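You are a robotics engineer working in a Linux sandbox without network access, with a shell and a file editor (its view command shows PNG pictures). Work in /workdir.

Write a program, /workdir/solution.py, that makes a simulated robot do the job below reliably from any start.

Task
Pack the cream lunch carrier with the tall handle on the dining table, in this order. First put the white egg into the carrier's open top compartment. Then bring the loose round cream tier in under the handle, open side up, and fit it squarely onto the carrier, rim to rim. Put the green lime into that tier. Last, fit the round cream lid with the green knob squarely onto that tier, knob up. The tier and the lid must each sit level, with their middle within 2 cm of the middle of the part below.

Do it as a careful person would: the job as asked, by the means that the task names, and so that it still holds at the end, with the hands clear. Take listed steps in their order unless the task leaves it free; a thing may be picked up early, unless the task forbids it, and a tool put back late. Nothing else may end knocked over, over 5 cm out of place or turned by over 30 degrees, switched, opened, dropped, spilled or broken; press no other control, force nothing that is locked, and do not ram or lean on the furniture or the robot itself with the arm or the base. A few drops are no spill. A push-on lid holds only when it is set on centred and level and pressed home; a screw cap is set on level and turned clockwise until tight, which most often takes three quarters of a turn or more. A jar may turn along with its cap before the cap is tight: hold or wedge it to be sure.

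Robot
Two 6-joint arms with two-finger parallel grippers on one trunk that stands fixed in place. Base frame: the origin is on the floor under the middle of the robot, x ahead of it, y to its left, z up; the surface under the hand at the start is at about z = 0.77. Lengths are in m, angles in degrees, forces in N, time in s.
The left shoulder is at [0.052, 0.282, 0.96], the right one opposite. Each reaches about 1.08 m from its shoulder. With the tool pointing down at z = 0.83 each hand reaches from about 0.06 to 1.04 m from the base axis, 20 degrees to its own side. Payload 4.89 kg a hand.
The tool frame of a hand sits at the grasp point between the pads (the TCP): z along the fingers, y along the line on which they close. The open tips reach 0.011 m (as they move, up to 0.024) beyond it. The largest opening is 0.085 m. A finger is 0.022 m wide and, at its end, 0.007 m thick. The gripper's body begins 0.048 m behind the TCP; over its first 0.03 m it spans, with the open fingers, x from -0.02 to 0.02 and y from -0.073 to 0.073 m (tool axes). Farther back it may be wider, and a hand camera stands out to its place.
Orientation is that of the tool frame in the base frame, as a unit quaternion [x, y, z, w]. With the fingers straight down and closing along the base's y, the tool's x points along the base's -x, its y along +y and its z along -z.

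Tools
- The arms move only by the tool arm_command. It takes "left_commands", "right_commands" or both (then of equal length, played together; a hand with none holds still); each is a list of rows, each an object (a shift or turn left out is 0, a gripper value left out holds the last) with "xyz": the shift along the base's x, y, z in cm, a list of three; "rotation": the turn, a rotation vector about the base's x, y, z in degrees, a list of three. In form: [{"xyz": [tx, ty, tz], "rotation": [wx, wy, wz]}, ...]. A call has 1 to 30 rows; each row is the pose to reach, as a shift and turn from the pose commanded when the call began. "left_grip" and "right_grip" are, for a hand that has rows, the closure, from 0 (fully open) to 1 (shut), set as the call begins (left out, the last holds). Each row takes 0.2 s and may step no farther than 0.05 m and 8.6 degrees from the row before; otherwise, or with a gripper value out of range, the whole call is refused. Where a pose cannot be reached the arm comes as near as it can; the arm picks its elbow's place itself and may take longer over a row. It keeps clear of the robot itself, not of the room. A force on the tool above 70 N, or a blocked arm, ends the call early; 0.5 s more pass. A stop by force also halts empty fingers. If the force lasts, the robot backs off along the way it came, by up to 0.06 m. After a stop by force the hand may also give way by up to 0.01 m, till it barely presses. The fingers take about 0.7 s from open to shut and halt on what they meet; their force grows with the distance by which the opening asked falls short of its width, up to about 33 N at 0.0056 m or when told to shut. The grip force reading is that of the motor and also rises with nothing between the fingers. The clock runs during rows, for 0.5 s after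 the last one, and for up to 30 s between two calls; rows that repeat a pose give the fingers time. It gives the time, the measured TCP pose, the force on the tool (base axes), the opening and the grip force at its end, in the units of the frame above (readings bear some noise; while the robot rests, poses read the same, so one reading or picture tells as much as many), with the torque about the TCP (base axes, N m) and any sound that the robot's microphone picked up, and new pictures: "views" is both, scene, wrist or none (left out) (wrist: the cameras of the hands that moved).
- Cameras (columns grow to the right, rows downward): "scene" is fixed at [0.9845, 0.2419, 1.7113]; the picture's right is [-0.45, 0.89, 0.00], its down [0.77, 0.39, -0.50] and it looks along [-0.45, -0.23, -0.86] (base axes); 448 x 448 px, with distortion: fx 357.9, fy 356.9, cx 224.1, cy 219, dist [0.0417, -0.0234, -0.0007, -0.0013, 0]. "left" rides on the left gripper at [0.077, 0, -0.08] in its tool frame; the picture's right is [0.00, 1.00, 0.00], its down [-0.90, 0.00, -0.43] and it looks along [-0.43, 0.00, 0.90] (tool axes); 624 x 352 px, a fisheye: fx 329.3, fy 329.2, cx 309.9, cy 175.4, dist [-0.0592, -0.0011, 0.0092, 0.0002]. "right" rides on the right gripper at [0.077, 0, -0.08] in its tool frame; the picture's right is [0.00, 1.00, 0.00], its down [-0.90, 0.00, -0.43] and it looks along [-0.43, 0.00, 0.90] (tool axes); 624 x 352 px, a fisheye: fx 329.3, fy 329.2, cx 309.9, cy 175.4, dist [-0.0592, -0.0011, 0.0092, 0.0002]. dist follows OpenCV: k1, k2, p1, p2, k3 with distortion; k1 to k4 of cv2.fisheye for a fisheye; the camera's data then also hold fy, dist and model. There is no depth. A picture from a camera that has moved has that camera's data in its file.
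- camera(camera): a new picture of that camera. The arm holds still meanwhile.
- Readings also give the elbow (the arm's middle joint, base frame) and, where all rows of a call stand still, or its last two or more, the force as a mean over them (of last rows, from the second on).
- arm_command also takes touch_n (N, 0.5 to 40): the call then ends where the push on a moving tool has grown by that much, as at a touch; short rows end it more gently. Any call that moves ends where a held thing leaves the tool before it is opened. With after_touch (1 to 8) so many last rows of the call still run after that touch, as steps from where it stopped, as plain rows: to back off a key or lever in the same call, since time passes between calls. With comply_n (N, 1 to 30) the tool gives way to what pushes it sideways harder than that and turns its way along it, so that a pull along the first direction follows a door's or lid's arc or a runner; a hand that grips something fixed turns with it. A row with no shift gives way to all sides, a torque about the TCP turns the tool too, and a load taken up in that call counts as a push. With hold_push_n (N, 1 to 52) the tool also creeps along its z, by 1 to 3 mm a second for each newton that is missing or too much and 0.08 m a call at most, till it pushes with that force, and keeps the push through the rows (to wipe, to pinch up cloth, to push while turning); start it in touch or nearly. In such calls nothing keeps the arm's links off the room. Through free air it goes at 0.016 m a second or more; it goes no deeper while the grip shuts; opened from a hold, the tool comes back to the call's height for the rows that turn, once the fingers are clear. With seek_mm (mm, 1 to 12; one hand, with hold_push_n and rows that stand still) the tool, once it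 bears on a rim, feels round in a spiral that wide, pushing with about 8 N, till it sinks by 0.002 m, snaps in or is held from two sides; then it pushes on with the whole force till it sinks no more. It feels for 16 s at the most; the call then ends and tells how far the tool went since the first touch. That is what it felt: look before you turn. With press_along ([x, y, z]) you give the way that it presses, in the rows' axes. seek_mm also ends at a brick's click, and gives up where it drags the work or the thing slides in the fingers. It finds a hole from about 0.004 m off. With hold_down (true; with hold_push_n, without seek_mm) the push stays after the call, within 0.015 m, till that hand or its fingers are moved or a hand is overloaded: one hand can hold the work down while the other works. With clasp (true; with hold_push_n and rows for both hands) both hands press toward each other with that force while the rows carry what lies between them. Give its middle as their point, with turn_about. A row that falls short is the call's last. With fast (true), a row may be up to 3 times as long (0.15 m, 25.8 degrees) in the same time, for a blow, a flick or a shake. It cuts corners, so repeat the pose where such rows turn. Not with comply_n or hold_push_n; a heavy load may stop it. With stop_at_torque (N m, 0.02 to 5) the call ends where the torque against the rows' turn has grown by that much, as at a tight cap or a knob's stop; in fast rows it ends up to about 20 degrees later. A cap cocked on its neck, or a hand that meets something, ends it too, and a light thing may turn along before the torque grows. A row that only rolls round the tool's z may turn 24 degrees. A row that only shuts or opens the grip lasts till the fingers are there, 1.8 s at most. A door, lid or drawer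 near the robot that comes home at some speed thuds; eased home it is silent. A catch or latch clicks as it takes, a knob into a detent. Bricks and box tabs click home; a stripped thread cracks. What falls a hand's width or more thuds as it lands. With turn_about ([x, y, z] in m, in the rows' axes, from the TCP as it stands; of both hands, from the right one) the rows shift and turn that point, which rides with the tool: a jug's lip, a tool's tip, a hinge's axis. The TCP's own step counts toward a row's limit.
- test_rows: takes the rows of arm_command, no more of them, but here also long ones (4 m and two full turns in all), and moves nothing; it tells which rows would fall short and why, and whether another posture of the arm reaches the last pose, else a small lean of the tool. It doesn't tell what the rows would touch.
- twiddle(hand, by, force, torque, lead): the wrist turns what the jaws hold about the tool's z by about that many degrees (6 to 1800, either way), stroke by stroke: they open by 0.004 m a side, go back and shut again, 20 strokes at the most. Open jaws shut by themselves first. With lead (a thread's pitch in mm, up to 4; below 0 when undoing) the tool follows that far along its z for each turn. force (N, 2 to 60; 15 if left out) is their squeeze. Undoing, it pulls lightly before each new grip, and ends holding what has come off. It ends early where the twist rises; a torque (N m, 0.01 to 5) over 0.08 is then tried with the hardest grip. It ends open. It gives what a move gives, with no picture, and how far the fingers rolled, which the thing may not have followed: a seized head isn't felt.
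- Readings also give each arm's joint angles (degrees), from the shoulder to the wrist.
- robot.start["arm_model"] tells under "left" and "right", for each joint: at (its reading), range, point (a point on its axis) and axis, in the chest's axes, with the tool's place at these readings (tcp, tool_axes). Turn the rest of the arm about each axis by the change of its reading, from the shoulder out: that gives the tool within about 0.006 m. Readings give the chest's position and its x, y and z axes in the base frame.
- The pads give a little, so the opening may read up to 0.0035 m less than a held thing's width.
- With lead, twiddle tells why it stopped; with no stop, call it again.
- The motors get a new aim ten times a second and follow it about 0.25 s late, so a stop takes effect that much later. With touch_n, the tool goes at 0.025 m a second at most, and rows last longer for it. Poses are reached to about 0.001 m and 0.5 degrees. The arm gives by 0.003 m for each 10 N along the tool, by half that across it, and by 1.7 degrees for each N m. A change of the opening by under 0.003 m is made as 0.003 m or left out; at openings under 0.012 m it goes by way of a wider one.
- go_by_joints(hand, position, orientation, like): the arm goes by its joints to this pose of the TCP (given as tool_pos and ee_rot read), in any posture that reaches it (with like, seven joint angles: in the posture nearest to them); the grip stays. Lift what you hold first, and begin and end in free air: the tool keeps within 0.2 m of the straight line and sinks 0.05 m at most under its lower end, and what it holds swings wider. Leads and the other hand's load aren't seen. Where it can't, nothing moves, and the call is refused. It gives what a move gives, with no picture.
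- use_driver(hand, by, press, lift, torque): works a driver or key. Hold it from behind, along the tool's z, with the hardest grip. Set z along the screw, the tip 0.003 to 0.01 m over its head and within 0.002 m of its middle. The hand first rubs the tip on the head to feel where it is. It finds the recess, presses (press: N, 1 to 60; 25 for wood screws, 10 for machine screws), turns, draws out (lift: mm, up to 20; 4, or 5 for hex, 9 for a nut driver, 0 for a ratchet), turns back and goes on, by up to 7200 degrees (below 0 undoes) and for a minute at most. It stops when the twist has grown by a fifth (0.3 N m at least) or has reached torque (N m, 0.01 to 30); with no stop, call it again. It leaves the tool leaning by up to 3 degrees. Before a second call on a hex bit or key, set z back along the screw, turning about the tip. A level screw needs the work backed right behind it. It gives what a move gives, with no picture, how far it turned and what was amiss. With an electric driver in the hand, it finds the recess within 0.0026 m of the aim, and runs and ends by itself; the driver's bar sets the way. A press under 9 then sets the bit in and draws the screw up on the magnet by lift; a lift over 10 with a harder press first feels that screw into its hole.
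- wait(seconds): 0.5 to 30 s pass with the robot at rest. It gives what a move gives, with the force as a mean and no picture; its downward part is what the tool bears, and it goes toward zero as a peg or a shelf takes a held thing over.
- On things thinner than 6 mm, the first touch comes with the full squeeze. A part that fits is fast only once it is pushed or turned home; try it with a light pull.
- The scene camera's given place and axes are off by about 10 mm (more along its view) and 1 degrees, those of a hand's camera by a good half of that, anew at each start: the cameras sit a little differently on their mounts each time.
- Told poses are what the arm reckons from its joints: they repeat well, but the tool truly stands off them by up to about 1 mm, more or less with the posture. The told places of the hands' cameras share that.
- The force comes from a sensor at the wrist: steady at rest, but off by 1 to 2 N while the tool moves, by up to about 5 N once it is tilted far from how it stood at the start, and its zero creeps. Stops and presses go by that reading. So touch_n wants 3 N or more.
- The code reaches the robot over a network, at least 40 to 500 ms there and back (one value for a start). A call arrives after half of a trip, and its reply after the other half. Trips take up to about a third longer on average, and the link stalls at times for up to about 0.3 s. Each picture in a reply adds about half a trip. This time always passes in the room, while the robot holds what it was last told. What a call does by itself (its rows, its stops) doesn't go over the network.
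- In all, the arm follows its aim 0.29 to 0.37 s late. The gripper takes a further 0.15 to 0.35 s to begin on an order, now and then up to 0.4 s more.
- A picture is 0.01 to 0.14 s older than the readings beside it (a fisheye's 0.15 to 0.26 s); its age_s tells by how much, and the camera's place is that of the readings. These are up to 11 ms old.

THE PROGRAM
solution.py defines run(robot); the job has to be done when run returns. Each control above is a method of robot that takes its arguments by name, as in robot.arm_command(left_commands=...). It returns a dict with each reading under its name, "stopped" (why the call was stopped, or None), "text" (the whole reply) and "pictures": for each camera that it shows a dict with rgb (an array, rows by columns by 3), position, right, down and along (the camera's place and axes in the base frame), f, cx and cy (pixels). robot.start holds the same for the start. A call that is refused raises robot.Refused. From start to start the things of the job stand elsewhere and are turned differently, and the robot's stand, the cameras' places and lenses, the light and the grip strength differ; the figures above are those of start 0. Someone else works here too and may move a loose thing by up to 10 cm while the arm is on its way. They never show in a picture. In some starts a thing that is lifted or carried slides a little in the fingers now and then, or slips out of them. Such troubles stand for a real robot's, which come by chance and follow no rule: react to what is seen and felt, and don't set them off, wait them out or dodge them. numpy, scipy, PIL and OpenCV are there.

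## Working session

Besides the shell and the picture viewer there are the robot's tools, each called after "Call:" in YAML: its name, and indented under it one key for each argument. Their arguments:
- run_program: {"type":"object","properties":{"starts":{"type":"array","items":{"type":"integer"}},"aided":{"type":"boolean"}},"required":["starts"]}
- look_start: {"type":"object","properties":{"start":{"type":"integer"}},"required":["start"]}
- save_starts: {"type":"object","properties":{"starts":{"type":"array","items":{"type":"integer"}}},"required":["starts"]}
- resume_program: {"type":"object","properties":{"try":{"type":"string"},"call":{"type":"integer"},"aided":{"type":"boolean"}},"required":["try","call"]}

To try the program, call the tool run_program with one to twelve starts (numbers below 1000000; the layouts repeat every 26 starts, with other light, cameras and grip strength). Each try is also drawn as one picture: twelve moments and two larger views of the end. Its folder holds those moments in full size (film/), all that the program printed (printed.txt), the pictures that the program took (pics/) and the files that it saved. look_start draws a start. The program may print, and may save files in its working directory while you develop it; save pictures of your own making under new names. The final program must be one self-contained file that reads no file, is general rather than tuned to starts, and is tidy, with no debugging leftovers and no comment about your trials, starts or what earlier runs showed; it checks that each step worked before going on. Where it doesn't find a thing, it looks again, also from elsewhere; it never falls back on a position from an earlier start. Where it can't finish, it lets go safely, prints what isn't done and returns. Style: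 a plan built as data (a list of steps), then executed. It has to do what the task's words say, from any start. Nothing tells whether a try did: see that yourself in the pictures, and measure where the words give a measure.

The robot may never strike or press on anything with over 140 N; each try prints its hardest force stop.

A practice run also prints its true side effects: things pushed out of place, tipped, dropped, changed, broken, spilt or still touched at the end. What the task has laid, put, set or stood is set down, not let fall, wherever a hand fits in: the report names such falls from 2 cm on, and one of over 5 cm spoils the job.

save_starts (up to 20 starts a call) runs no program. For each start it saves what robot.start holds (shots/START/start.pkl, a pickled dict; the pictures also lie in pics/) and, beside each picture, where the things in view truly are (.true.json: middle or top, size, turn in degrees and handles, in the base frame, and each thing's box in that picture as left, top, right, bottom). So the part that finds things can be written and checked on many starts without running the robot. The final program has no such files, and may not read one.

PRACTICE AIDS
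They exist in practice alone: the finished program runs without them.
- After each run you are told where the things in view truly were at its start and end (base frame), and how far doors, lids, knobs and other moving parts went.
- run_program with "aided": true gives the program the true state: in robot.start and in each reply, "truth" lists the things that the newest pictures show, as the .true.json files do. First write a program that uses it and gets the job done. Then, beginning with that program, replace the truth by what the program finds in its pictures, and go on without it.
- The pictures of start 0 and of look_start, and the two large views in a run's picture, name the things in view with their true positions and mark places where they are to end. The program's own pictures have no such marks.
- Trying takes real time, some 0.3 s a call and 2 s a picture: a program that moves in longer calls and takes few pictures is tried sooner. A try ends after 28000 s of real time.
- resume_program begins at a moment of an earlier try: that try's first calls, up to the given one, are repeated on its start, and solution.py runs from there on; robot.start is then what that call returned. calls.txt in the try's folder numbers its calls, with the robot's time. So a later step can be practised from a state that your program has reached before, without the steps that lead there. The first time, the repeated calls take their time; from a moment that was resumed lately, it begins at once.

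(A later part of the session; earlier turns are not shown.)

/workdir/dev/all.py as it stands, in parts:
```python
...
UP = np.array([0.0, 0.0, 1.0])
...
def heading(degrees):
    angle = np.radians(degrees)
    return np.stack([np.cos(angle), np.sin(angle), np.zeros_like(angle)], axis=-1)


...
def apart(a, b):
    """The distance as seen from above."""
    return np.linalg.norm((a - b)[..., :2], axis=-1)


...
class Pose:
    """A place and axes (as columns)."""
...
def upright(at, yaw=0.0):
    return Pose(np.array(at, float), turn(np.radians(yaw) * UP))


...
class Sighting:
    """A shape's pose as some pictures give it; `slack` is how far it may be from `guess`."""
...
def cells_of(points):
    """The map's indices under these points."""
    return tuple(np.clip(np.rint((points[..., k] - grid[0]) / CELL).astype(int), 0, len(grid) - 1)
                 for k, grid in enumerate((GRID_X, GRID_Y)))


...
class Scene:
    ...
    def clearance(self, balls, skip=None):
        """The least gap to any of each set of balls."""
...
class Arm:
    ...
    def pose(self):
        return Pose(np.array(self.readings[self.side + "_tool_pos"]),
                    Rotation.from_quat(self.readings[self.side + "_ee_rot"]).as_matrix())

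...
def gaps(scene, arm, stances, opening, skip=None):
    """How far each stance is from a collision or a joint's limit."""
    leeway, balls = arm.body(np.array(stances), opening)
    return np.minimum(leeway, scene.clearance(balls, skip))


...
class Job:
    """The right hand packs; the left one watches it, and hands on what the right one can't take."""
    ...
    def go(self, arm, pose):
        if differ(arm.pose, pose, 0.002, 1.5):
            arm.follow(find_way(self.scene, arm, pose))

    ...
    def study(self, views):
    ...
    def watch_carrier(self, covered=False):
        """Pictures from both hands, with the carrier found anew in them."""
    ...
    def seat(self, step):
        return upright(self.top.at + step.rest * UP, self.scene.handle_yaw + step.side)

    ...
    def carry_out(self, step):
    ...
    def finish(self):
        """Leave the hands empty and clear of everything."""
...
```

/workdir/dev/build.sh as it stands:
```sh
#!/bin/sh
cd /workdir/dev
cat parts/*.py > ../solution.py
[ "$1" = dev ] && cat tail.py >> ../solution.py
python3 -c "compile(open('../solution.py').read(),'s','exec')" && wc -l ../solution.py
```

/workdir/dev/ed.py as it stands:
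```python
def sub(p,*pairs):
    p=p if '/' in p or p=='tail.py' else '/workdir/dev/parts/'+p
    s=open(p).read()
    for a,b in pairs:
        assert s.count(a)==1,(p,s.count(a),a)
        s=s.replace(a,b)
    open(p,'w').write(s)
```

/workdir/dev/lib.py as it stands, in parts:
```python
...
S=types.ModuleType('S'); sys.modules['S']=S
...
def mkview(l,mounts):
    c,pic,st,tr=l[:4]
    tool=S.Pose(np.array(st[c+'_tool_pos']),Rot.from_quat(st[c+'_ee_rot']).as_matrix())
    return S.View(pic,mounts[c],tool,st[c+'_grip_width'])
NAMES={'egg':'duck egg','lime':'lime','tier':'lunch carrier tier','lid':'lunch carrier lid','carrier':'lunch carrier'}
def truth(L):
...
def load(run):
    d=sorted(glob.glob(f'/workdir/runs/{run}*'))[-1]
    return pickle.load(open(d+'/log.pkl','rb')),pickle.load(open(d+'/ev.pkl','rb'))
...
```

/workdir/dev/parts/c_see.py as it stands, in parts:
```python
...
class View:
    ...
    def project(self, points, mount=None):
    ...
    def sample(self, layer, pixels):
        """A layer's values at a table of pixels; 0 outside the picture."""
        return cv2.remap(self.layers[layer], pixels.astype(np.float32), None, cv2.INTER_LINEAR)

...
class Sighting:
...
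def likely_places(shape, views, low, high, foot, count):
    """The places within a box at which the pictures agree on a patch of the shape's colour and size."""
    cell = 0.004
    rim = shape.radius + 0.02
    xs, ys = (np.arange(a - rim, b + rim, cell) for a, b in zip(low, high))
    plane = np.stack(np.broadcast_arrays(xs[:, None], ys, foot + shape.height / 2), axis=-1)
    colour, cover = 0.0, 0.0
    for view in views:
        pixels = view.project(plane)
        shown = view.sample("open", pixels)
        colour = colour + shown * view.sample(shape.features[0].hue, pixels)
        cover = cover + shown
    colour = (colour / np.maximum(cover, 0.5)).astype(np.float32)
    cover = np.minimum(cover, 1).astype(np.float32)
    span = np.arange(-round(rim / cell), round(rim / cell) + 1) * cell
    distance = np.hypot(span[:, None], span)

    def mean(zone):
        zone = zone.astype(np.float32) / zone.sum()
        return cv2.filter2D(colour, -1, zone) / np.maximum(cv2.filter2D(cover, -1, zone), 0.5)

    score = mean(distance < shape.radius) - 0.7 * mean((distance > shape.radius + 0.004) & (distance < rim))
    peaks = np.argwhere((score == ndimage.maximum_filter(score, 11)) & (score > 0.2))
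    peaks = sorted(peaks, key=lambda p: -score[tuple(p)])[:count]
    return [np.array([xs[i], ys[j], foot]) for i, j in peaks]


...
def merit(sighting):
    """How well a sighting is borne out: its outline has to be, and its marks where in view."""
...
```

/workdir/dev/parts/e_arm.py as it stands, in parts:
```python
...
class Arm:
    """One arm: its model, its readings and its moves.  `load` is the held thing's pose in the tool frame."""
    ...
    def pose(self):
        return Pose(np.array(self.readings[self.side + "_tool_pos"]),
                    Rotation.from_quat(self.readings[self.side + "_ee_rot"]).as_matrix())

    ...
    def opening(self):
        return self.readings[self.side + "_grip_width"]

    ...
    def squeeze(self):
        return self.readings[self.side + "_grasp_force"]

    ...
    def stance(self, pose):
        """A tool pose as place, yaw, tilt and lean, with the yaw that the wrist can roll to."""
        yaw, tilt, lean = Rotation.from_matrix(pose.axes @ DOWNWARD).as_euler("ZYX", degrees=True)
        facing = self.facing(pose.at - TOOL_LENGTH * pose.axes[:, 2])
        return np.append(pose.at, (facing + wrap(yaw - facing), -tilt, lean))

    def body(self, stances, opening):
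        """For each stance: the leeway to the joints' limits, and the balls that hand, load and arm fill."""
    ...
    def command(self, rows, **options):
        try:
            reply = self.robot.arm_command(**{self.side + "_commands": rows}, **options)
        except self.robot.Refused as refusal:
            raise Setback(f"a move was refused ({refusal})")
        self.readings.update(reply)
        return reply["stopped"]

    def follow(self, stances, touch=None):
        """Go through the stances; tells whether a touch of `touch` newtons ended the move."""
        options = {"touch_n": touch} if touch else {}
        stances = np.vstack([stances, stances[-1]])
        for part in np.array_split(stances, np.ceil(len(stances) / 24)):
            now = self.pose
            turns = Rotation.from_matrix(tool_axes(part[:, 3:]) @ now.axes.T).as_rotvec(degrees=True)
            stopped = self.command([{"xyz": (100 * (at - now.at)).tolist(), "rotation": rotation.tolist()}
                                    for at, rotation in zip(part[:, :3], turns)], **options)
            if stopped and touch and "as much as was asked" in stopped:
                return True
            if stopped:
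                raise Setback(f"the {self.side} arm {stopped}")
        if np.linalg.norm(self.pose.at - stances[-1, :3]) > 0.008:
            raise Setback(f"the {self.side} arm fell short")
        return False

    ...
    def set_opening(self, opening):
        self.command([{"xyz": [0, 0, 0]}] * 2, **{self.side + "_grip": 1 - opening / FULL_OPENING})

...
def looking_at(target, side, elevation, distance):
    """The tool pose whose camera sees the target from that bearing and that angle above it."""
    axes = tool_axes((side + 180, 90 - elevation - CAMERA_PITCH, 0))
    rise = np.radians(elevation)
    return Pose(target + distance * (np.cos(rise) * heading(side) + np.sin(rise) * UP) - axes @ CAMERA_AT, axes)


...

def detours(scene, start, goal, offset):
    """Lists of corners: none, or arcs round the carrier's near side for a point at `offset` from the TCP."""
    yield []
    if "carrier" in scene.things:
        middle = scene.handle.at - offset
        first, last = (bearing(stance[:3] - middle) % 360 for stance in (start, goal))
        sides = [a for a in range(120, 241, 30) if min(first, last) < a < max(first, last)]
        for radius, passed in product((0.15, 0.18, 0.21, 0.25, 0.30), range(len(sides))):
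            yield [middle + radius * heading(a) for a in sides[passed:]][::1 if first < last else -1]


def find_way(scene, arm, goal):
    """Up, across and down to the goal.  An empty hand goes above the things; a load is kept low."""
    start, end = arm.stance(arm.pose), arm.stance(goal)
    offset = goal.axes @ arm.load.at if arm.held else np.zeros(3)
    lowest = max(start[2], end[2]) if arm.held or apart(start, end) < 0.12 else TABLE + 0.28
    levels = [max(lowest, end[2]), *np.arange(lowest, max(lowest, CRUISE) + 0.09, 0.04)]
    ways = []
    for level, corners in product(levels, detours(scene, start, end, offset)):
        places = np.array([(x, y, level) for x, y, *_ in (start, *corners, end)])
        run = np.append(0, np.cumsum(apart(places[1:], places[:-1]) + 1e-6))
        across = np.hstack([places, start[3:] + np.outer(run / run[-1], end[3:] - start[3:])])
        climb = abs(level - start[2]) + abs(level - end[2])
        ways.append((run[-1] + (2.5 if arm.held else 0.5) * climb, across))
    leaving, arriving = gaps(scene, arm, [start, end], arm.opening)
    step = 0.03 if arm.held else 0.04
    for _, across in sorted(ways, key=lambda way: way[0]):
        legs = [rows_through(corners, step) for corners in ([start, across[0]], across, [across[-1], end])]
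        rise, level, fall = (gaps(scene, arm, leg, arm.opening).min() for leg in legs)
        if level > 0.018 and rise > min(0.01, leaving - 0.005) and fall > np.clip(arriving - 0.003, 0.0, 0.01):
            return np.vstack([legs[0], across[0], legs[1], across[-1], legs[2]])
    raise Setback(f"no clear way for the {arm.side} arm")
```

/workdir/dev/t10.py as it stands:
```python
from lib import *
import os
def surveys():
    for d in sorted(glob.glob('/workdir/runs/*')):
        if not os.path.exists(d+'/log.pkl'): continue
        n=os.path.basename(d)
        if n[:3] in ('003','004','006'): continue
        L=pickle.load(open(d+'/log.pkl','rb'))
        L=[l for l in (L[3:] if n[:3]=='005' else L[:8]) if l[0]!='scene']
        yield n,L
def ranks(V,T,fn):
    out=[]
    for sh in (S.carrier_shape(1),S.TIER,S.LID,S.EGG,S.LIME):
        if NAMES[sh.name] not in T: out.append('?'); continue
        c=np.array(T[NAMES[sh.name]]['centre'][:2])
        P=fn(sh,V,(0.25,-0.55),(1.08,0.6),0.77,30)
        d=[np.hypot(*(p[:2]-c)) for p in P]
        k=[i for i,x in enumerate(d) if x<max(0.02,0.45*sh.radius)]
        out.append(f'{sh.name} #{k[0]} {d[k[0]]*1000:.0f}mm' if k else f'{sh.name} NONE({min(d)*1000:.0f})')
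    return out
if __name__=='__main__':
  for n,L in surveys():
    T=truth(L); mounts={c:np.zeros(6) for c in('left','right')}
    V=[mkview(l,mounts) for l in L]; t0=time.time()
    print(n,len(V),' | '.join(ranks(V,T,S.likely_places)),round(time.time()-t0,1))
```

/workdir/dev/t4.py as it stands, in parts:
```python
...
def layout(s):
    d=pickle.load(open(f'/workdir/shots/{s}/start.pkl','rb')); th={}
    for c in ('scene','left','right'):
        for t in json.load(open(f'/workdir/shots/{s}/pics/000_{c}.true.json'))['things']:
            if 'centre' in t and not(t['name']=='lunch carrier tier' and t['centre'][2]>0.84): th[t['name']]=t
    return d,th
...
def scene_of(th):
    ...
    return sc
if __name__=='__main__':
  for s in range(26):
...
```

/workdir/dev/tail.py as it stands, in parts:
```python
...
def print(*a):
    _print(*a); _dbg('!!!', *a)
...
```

View /workdir/dev/m.png

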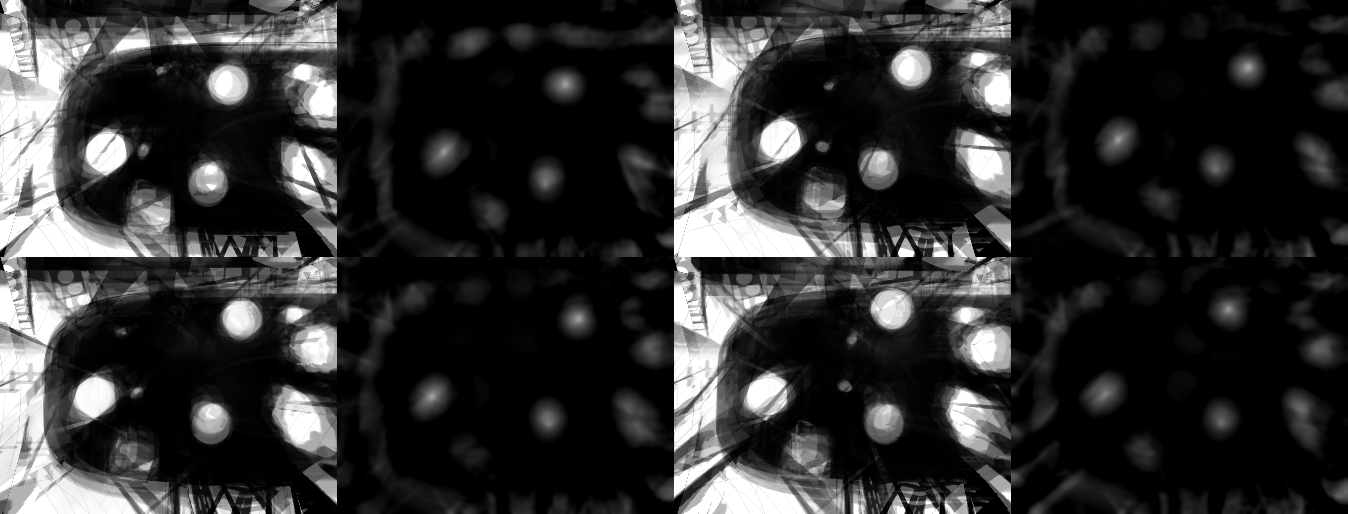

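```bash
cd /workdir/dev && python3 - <<'EOF'
from ed import sub
sub('c_see.py',
('''    plane = np.stack(np.broadcast_arrays(xs[:, None], ys, foot + shape.height / 2), axis=-1)
    colour, cover = 0.0, 0.0
    for view in views:
        pixels = view.project(plane)
        shown = view.sample("open", pixels)
        colour = colour + shown * view.sample(shape.features[0].hue, pixels)
        cover = cover + shown
    colour = (colour / np.maximum(cover, 0.5)).astype(np.float32)
    cover = np.minimum(cover, 1).astype(np.float32)
''','''    heights = foot + shape.height * np.array([0.1, 0.5, 0.9])
    planes = np.stack(np.broadcast_arrays(xs[:, None], ys, heights[:, None, None]), axis=-1)
    colour, cover = 0.0, 0.0
    for view in views:
        pixels = view.project(planes).reshape(-1, len(ys), 2)
        shown = view.sample("open", pixels)
        colour = colour + shown * view.sample(shape.features[0].hue, pixels)
        cover = cover + shown
    colour, cover = (layer.reshape(planes.shape[:3]).mean(axis=0)
                     for layer in ((colour / np.maximum(cover, 0.5)) ** 3, np.minimum(cover, 1)))
'''),
('''    score = mean(distance < shape.radius) - 0.7 * mean((distance > shape.radius + 0.004) & (distance < rim))
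    peaks = np.argwhere((score == ndimage.maximum_filter(score, 11)) & (score > 0.2))
''','''    score = mean(distance < shape.radius) - mean((distance > shape.radius + 0.004) & (distance < rim))
    peaks = np.argwhere((score == ndimage.maximum_filter(score, 11)) & (score > 0.08))
'''))
EOF
python3 t10.py
cat > t12.py <<'EOF'
from t10 import *
for n,L in surveys():
    if len(sys.argv)>1 and not any(a in n for a in sys.argv[1:]): continue
    T=truth(L); d=pickle.load(open('/workdir/shots/0/start.pkl','rb'))
    class R: start=d
    J=S.Job(R); mounts={'left':J.left.mount,'right':J.right.mount}
    V=[mkview(l,mounts) for l in L]; t0=time.time()
    try: J.study(V)
    except S.Setback as e: print(n,e); continue
    print(n,' | '.join(f"{k} {np.round((t.pose.at[:2]-T[NAMES[k]]['centre'][:2])*1000,1)} {S.merit(t):.2f}" for k,t in J.things.items() if NAMES[k] in T),round(J.scene.handle_yaw,1),round(time.time()-t0,1),flush=True)
EOF
python3 t12.py
```

```text
005_start104 8 carrier #1 3mm | tier #1 1mm | lid #0 2mm | egg #0 4mm | lime #0 5mm 0.6
005_start105 8 carrier #1 2mm | tier #0 2mm | lid #0 1mm | egg #0 2mm | lime #0 3mm 0.5
005_start106 8 carrier #0 3mm | tier #0 4mm | lid #0 0mm | egg #0 3mm | lime #0 0mm 0.5
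005_start107 8 carrier #0 3mm | tier #0 5mm | lid #0 4mm | egg #0 2mm | lime #0 3mm 0.6
005_start108 8 carrier #0 0mm | tier #1 3mm | lid #0 4mm | egg #0 3mm | lime #0 1mm 0.5
005_start109 8 carrier #0 2mm | tier #1 7mm | lid #0 1mm | egg #0 4mm | lime #0 1mm 0.5
007_start0 8 carrier #1 6mm | tier #0 5mm | lid #0 6mm | egg #0 7mm | lime #0 5mm 0.5
007_start11 8 carrier #1 2mm | tier #0 2mm | lid #0 2mm | egg #0 1mm | lime #0 3mm 0.6
007_start22 8 carrier #1 3mm | tier #1 2mm | lid #0 3mm | egg #0 2mm | lime #0 3mm 0.6
008_start1 8 carrier #1 4mm | tier #0 5mm | lid #0 4mm | egg #0 7mm | lime #0 9mm 0.6
008_start11 8 carrier #1 2mm | tier #0 2mm | lid #0 2mm | egg #0 1mm | lime #0 3mm 0.6
008_start2 8 carrier #0 3mm | tier #1 4mm | lid #0 0mm | egg #0 3mm | lime #0 0mm 0.5
008_start3 8 carrier #1 12mm | tier #0 5mm | lid #0 9mm | egg #0 8mm | lime #0 6mm 0.6
008_start4 8 carrier #0 4mm | tier #1 5mm | lid #0 1mm | egg #0 5mm | lime #0 1mm 0.6
008_start5 8 carrier #0 4mm | tier #0 5mm | lid #0 3mm | egg #0 3mm | lime #0 3mm 0.6
008_start6 8 carrier #0 6mm | tier #0 2mm | lid #0 2mm | egg #0 0mm | lime #0 2mm 0.6
008_start7 8 carrier #0 3mm | tier #0 5mm | lid #0 2mm | egg #0 4mm | lime #0 4mm 0.6
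005_start104 egg [ 0. -0.] 0.96 | carrier [ 0.  -0.3] 0.94 | tier [ 0.2 -0.1] 0.91 | lime [-0.1  0.2] 0.90 | lid [ 0.2 -0. ] 0.79 -0.5 8.7
005_start105 carrier [1.  0.5] 0.93 | egg [ 0.8 -0.3] 0.92 | lime [-0.5  0.1] 0.89 | tier [0.2 0.2] 0.88 | lid [1.9 0.8] 0.85 0.6 9.3
005_start106 lime [-0.6  0.6] 0.99 | egg [-0.2  0.4] 0.94 | carrier [-0.1  0.5] 0.94 | tier [-0.1  0.2] 0.92 | lid [0.4 0.5] 0.82 -0.8 8.3
005_start107 lime [-1.2  0.4] 0.99 | egg [-1.7 -0.1] 0.98 | carrier [-2.2 -0. ] 0.93 | tier [-0.8  0.7] 0.87 | lid [-0.8 -0.2] 0.84 -1.3 8.8
005_start108 lime [-0.5 -0.9] 0.98 | egg [-0.1 -0.8] 0.96 | carrier [-0.3 -1. ] 0.94 | tier [ 0.1 -0.5] 0.87 | lid [ 0.2 -0.3] 0.84 -0.3 8.8
005_start109 egg [ 0.1 -0. ] 0.99 | lime [-0.4  0.7] 0.90 | carrier [-0.1 -0. ] 0.90 | tier [-0.1  0.7] 0.88 | lid [0.9 0.8] 0.84 -0.7 8.9
007_start0 egg [-0.   0.1] 0.96 | carrier [-0.3  0. ] 0.94 | lime [-0.1  0.3] 0.94 | tier [ 0.6 -0.3] 0.88 | lid [ 0.5 -0.3] 0.85 -0.7 8.7
007_start11 lime [0.9 0.6] 0.99 | egg [0.4 0.3] 0.93 | tier [0.2 0.6] 0.93 | carrier [0.5 0.2] 0.91 | lid [0.3 0.7] 0.89 -0.7 8.8
007_start22 lime [0.7 0.5] 0.99 | carrier [ 0.1 -0.4] 0.91 | egg [ 0.3 -0.3] 0.90 | lid [ 0.9 -0.3] 0.88 | tier [0.9 0.1] 0.82 -0.7 8.1
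008_start1 tier [ 0.4 -0.5] 0.96 | egg [ 0.5 -1.1] 0.95 | carrier [ 0.3 -1.3] 0.95 | lime [ 0.1 -0.9] 0.95 | lid [ 0.9 -0.6] 0.84 -1.0 9.1
008_start11 lime [0.9 0.6] 0.99 | tier [0.2 0.5] 0.94 | egg [0.4 0.3] 0.93 | carrier [0.4 0.4] 0.92 | lid [0.4 0.7] 0.87 -1.0 9.2
008_start2 lime [-1.2  0.1] 0.99 | egg [-1.  -0.2] 0.95 | carrier [-0.9 -0.1] 0.95 | tier [-0.4 -0.7] 0.93 | lid [-0.8 -0.8] 0.83 -1.3 8.7
008_start3 lime [-0.7 -0.5] 0.99 | tier [-0.8 -0.2] 0.97 | egg [-1.1 -0.4] 0.96 | carrier [-1.2 -0.6] 0.94 | lid [-0.6 -0.6] 0.89 -0.5 8.7
008_start4 lime [-0.2  0.6] 0.99 | carrier [0.1 0.8] 0.94 | egg [0.1 0.7] 0.91 | tier [0.2 0.7] 0.87 | lid [0.5 1.1] 0.79 -1.2 8.5
008_start5 egg [ 0.1 -0.2] 0.95 | carrier [ 0.  -0.4] 0.94 | tier [ 0.3 -0.3] 0.93 | lime [-0.3  0.4] 0.92 | lid [ 0.6 -0. ] 0.85 -0.3 7.8
008_start6 lime [-0.7 -0.5] 0.98 | carrier [-0.6 -0.5] 0.93 | tier [ 0.1 -0.1] 0.93 | egg [-0.4 -0.5] 0.90 | lid [-0.1 -0.3] 0.85 -0.7 8.4
008_start7 lime [-0.8 -0.1] 0.99 | egg [-0.5  0.1] 0.95 | carrier [-0.6 -0.1] 0.92 | tier [-0.4  0.3] 0.91 | lid [-0.5  0.4] 0.81 -0.6 8.2
```

```bash
cd /workdir/dev && python3 - <<'EOF'
from ed import sub
sub('e_arm.py',
('''def detours(scene''','''def ceiling(arm, stance):
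    """The greatest height over a stance that the arm reaches with ease."""
    raised = stance + np.outer(np.arange(0, 0.5, 0.01), np.append(UP, np.zeros(3)))
    leeway, _ = arm.body(raised, arm.opening)
    return raised[leeway > 0.02, 2].max(initial=stance[2])


def detours(scene'''),
('''    ways = []
    for level, corners in product(levels, detours(scene, start, end, offset)):
        places = np.array([(x, y, level) for x, y, *_ in (start, *corners, end)])
''','''    ceilings = [ceiling(arm, start), ceiling(arm, end)]
    ways = []
    for level, corners in product(levels, detours(scene, start, end, offset)):
        places = np.array([(x, y, level) for x, y, *_ in (start, *corners, end)])
        places[[0, -1], 2] = np.minimum(level, ceilings)
'''),
('''        if level > 0.018 and rise > min(0.01, leaving - 0.005) and fall > np.clip(arriving - 0.003, 0.0, 0.01):
''','''        if level > 0.018 and rise > min(0.01, leaving - 0.005) and fall > np.clip(arriving - 0.003, 0.0, 0.01):
'''))
EOF
cat > dry.py <<'EOF'
from t4 import *
class Fake:
    class Refused(Exception): pass
    def __init__(s,d):
        s.start=dict(d); s.r={k:v for k,v in d.items() if k.startswith(('left_','right_'))}; s.rows=0; s.job=None; s.log=[]
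    def arm_command(s,touch_n=None,**k):
        stop=None
        for side in ('left','right'):
            rows=k.get(side+'_commands')
            if not rows: continue
            assert len(rows)<=30
            P=np.array([r['xyz'] for r in rows])/100; Rv=np.array([r.get('rotation',[0,0,0]) for r in rows],float)
            assert np.linalg.norm(np.diff(np.vstack([[0,0,0],P]),axis=0),axis=1).max()<=0.05
            RR=Rot.from_rotvec(np.vstack([[0,0,0],Rv]),degrees=True); assert np.degrees((RR[1:]*RR[:-1].inv()).magnitude()).max()<=8.6,'turn'
            s.rows+=len(rows); arm=getattr(s.job,side); p0=arm.pose
            for p,r in zip(P,RR[1:]):
                pose=S.Pose(p0.at+p,r.as_matrix()@p0.axes)
                if touch_n and arm.held:
                    foot=pose(arm.load.at); fl=0.77
                    if S.apart(foot,s.job.top.at)<0.02: fl=s.job.top.at[2]+s.job.to_do[0].rest
                    if foot[2]<fl: stop='as much as was asked'; break
            s.r[side+'_tool_pos']=pose.at.tolist(); s.r[side+'_ee_rot']=Rot.from_matrix(pose.axes).as_quat().tolist()
            g=k.get(side+'_grip')
            if g is not None:
                assert 0<=g<=1
                w=(1-g)*0.085; st=s.job.to_do[0] if s.job.to_do else None
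                shut=st and w<=st.close_to+1e-6
                s.r[side+'_grip_width']={'egg':0.041,'lime':0.038,'tier':0.006,'lid':0.0235}[st.shape.name] if shut else w
                s.r[side+'_grasp_force']=12 if shut else 0
        return {**s.r,'stopped':stop}
class DJob(S.Job):
    def study(s,views):
        sc=scene_of(s.th); s.scene.distances=sc.distances; s.scene.area=sc.area
        if not s.things or 'carrier' not in s.things:
            for k,t in sc.things.items(): s.things[k]=S.Sighting(t.shape,t.pose,[],S.STANDING)
        s.top=S.upright(s.things['carrier'].pose.at+(s.tiers*S.TIER_PITCH-S.TIER_FOOT)*S.UP)
    def see_again(s,name,views,shape=None,undisturbed=True):
        if shape: s.things[name].shape=shape
        return True
    def see_top(s,*a): return s.top
    def see_load(s,*a): pass
    def see_in_carrier(s,step):
        s.right.set_opening(S.FULL_OPENING)
        s.go(s.right, S.looking_at(s.top.at + (step.rest + 0.02) * S.UP, s.scene.handle_yaw - 90,40 if step.stacks else 60, 0.30))
        s.watch_carrier(); return S.upright(s.seat(step).at)
    def set_down(s,arm,step):
        super().set_down(arm,step); s.notes.append(f'relay {step.shape.name} by {arm.side} to {s.things[step.shape.name].pose.at[:2].round(2)}')
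class V:
    def without(s,*a): return s
S.Arm.look=lambda s:V()
def dry(d,th,tag):
    F=Fake(d); J=DJob(F); F.job=J; J.th=th; J.notes=[]; t0=time.time()
    S.print=lambda *a:J.notes.append(a[0][a[0].find(':')+2:])
    for st in S.PLAN:
        if not J.carry_out(st): break
    J.finish(); del S.print
    n=[x for i,x in enumerate(J.notes) if x not in J.notes[:i]]
    print(tag,'OK' if not J.to_do else 'FAIL',F.rows,round(time.time()-t0),n,flush=True)
def shaken(th,rng,names):
    th={k:dict(v) for k,v in th.items()}
    for n in names:
        for _ in range(200):
            sc=scene_of(th); me=sc.things.pop(n) 
            a=rng.uniform(0,360); p=me.pose.at+rng.uniform(0.04,0.10)*S.heading(a)
            from scipy import ndimage
            if sc.clearance(np.array([[[p[0],p[1],0.78,me.shape.radius]]]))[0]>0.015 and (ndimage.distance_transform_edt(sc.area)*S.CELL)[S.cells_of(p)]>me.shape.radius:
                th[NAMES[n]]['centre']=[p[0],p[1],0]; th[NAMES[n]]['yaw']+=rng.uniform(-40,40)*(n=='egg'); break
    return th
if __name__=='__main__':
  seed=int(sys.argv[1]); sel=[int(a) for a in sys.argv[2:]] or range(26)
  for s in sel:
    d,th=layout(s)
    miss=[n for n in NAMES.values() if n not in th]
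    if miss:
        for k in (s+26,):
            try: th={**layout(k)[1],**th}
            except FileNotFoundError: pass
        miss=[n for n in NAMES.values() if n not in th]
        if miss: print(s,'missing',miss); continue
    if seed: th=shaken(th,np.random.default_rng(seed*100+s),['egg','tier','lime','lid'])
    dry(d,th,f'{s} '+' '.join(f"{k[:3]}{np.round(th[v]['centre'][:2],2)}" for k,v in NAMES.items() if k in('tier','lid')))
EOF
python3 dry.py 0
```

```text
0 tie[0.41 0.36] lid[0.76 0.22] OK 1102 1 []
1 tie[0.49 0.27] lid[0.89 0.19] OK 1076 1 []
2 tie[0.4  0.32] lid[0.82 0.2 ] OK 1097 1 []
3 tie[0.36 0.22] lid[0.82 0.2 ] OK 1118 1 []
4 tie[0.42 0.36] lid[0.73 0.3 ] OK 1101 1 []
5 tie[0.43 0.41] lid[0.83 0.2 ] OK 1084 1 []
6 tie[0.42 0.25] lid[0.75 0.22] OK 1092 1 []
7 tie[0.48 0.35] lid[0.73 0.23] OK 1097 1 []
8 tie[0.44 0.24] lid[0.76 0.15] OK 1085 1 []
9 tie[0.66 0.2 ] lid[0.87 0.05] OK 1087 1 []
10 tie[0.39 0.26] lid[0.7  0.19] OK 1086 1 []
11 tie[0.42 0.3 ] lid[0.83 0.17] OK 1229 1 ['relay egg by left to [ 0.68 -0.05]']
12 tie[0.57 0.18] lid[0.82 0.27] OK 1109 1 []
13 tie[0.55 0.33] lid[0.8  0.24] OK 1098 1 []
14 tie[0.39 0.41] lid[0.74 0.34] OK 1094 1 []
15 tie[0.42 0.22] lid[0.78 0.27] OK 1097 1 []
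16 tie[0.42 0.28] lid[0.68 0.12] OK 1094 1 []
17 tie[0.37 0.3 ] lid[0.73 0.25] OK 1096 1 []
18 tie[0.47 0.34] lid[0.79 0.12] OK 1084 1 []
19 tie[0.42 0.19] lid[0.69 0.18] OK 1100 1 []
20 tie[0.53 0.29] lid[0.81 0.26] OK 1069 1 []
21 tie[0.55 0.38] lid[0.88 0.25] OK 1115 1 []
22 tie[0.37 0.35] lid[0.64 0.02] OK 1082 1 []
23 tie[0.47 0.39] lid[0.77 0.13] OK 1097 1 []
24 tie[0.52 0.27] lid[0.79 0.13] OK 1097 1 []
25 tie[0.46 0.21] lid[0.82 0.27] OK 1120 1 []
```

```bash
cd /workdir/dev && (python3 dry.py 1; python3 dry.py 2; python3 dry.py 3; python3 dry.py 4) | grep -v 'OK [0-9]* [0-9]* \[\]'
```

```text
2 tie[0.4  0.36] lid[0.91 0.19] OK 1217 1 ['relay lid by left to [0.84 0.19]']
9 tie[0.63 0.26] lid[0.97 0.05] OK 1221 1 ['relay lid by left to [0.92 0.11]']
18 tie[0.49 0.41] lid[0.73 0.16] OK 1167 1 ['no hand can get at the egg']
21 tie[0.48 0.34] lid[0.97 0.26] OK 1227 1 ['relay lid by left to [0.88 0.23]']
25 tie[0.47 0.25] lid[0.87 0.29] OK 1201 1 ['relay lid by left to [0.84 0.27]']
3 tie[0.4  0.19] lid[0.89 0.18] FAIL 898 3 ['no clear way for the right arm', 'fit the lid onto that tier.']
5 tie[0.48 0.46] lid[0.78 0.16] OK 1187 1 ['relay tier by left to [0.48 0.39]']
6 tie[0.49 0.3 ] lid[0.84 0.19] OK 1254 1 ['relay egg by left to [ 0.68 -0.09]']
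13 tie[0.5  0.37] lid[0.9  0.27] OK 1212 1 ['relay lid by left to [0.84 0.27]']
22 tie[0.42 0.38] lid[0.64 0.1 ] OK 1161 1 ['no hand can get at the egg']
23 tie[0.44 0.34] lid[0.72 0.09] OK 1236 1 ['relay egg by left to [ 0.64 -0.13]']
25 tie[0.51 0.17] lid[0.89 0.3 ] OK 1204 1 ['relay lid by left to [0.84 0.27]']
11 tie[0.4  0.26] lid[0.92 0.21] OK 1199 1 ['relay lid by left to [0.84 0.19]']
13 tie[0.49 0.37] lid[0.9  0.22] OK 1227 1 ['relay lid by left to [0.84 0.23]']
20 tie[0.49 0.24] lid[0.85 0.35] OK 1187 1 ['relay lid by left to [0.8  0.31]']
21 tie[0.54 0.31] lid[0.97 0.22] OK 1214 1 ['relay lid by left to [0.92 0.15]']
25 tie[0.47 0.28] lid[0.87 0.28] OK 1199 1 ['relay lid by left to [0.84 0.27]']
13 tie[0.64 0.38] lid[0.87 0.32] OK 1339 1 ['relay tier by left to [0.64 0.31]', 'relay lid by left to [0.84 0.27]']
20 tie[0.46 0.33] lid[0.86 0.29] OK 1205 1 ['relay lid by left to [0.84 0.27]']
```

```bash
cd /workdir/dev && cat > t13.py <<'EOF'
from dry import *
import traceback
def case(seed,s):
    d,th=layout(s)
    try: th={**layout(s+26)[1],**th}
    except FileNotFoundError: pass
    return d,shaken(th,np.random.default_rng(seed*100+s),['egg','tier','lime','lid'])
for seed,s in ((1,18),(2,22),(2,3)):
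    d,th=case(seed,s); c=np.array(th['lunch carrier']['centre'][:2])
    print(s,c,{k:(np.array(th[v]['centre'][:2])-c).round(3).tolist() for k,v in NAMES.items()},th['duck egg']['yaw'])
fw=S.find_way
def fw2(scene,arm,goal):
    try: return fw(scene,arm,goal)
    except S.Setback:
        a,b=arm.stance(arm.pose),arm.stance(goal); print('noway',arm.side,arm.held and arm.held.name,a,b,S.gaps(scene,arm,[a,b],arm.opening),arm.body(np.array([a,b]),arm.opening)[0],S.ceiling(arm,a),S.ceiling(arm,b))
        for z in (0,0.03,0.06,0.1,0.15,0.2,0.25): print('   ',z,S.gaps(scene,arm,[a+(0,0,z,0,0,0),b+(0,0,z,0,0,0)],arm.opening),arm.body(np.array([a+(0,0,z,0,0,0),b+(0,0,z,0,0,0)]),arm.opening)[0])
        raise KeyboardInterrupt
S.find_way=fw2
try: dry(d,th,'x')
except KeyboardInterrupt: pass
EOF
python3 t13.py
```

```text
18 [ 0.71 -0.27] {'egg': [0.024, 0.115], 'lime': [-0.269, 0.114], 'tier': [-0.223, 0.681], 'lid': [0.019, 0.426], 'carrier': [0.0, 0.0]} -170.79566167966863
22 [ 0.71 -0.27] {'egg': [0.024, 0.115], 'lime': [-0.237, -0.049], 'tier': [-0.291, 0.65], 'lid': [-0.069, 0.369], 'carrier': [0.0, 0.0]} 6.432013058582278
3 [ 0.71 -0.27] {'egg': [-0.026, 0.249], 'lime': [-0.234, 0.246], 'tier': [-0.308, 0.459], 'lid': [0.18, 0.452], 'carrier': [0.0, 0.0]} -134.0044102114059
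noway right None [ 0.71   -0.337   1.0891 90.      4.5     0.    ] [ 0.8788  0.1817  0.8764 -0.     50.      0.    ] [0.048  0.0156] [0.1411 0.0221] 1.2990955848077255 0.9263641779683734
    0 [0.048  0.0156] [0.1411 0.0221]
    0.03 [0.048  0.0156] [0.1411 0.0215]
    0.06 [0.048  0.0197] [0.1236 0.0197]
    0.1 [0.048  0.0156] [0.0979 0.0156]
    0.15 [0.0486 0.0077] [0.0641 0.0077]
    0.2 [ 0.0285 -0.0031] [ 0.0285 -0.0031]
    0.25 [-0.0085 -0.0169] [-0.0085 -0.0169]
```

```bash
cd /workdir/dev && python3 - <<'EOF'
from ed import sub
sub('e_arm.py',
('''    for _, across in sorted(ways, key=lambda way: way[0]):
''','''    for margin, (_, across) in product((0.018, 0.009), sorted(ways, key=lambda way: way[0])):
'''),
('if level > 0.018 and rise','if level > margin and rise'))
EOF
(python3 dry.py 2; python3 dry.py 5; python3 dry.py 6; python3 dry.py 7; python3 dry.py 8) | grep -v 'OK [0-9]* [0-9]* \[\]' | grep -v "OK.*\['relay [a-z]* by left to \[[-0-9. ]*\]'\]"; ./build.sh dev
```

```text
3 tie[0.4  0.19] lid[0.89 0.18] FAIL 1007 8 ['no clear way for the right arm', 'relay lid by right to [0.84 0.19]', 'fit the lid onto that tier.']
22 tie[0.42 0.38] lid[0.64 0.1 ] OK 1161 1 ['no hand can get at the egg']
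21 tie[0.62 0.37] lid[0.97 0.23] OK 1339 1 ['relay tier by left to [0.64 0.31]', 'relay lid by left to [0.88 0.23]']
1318 ../solution.py
```

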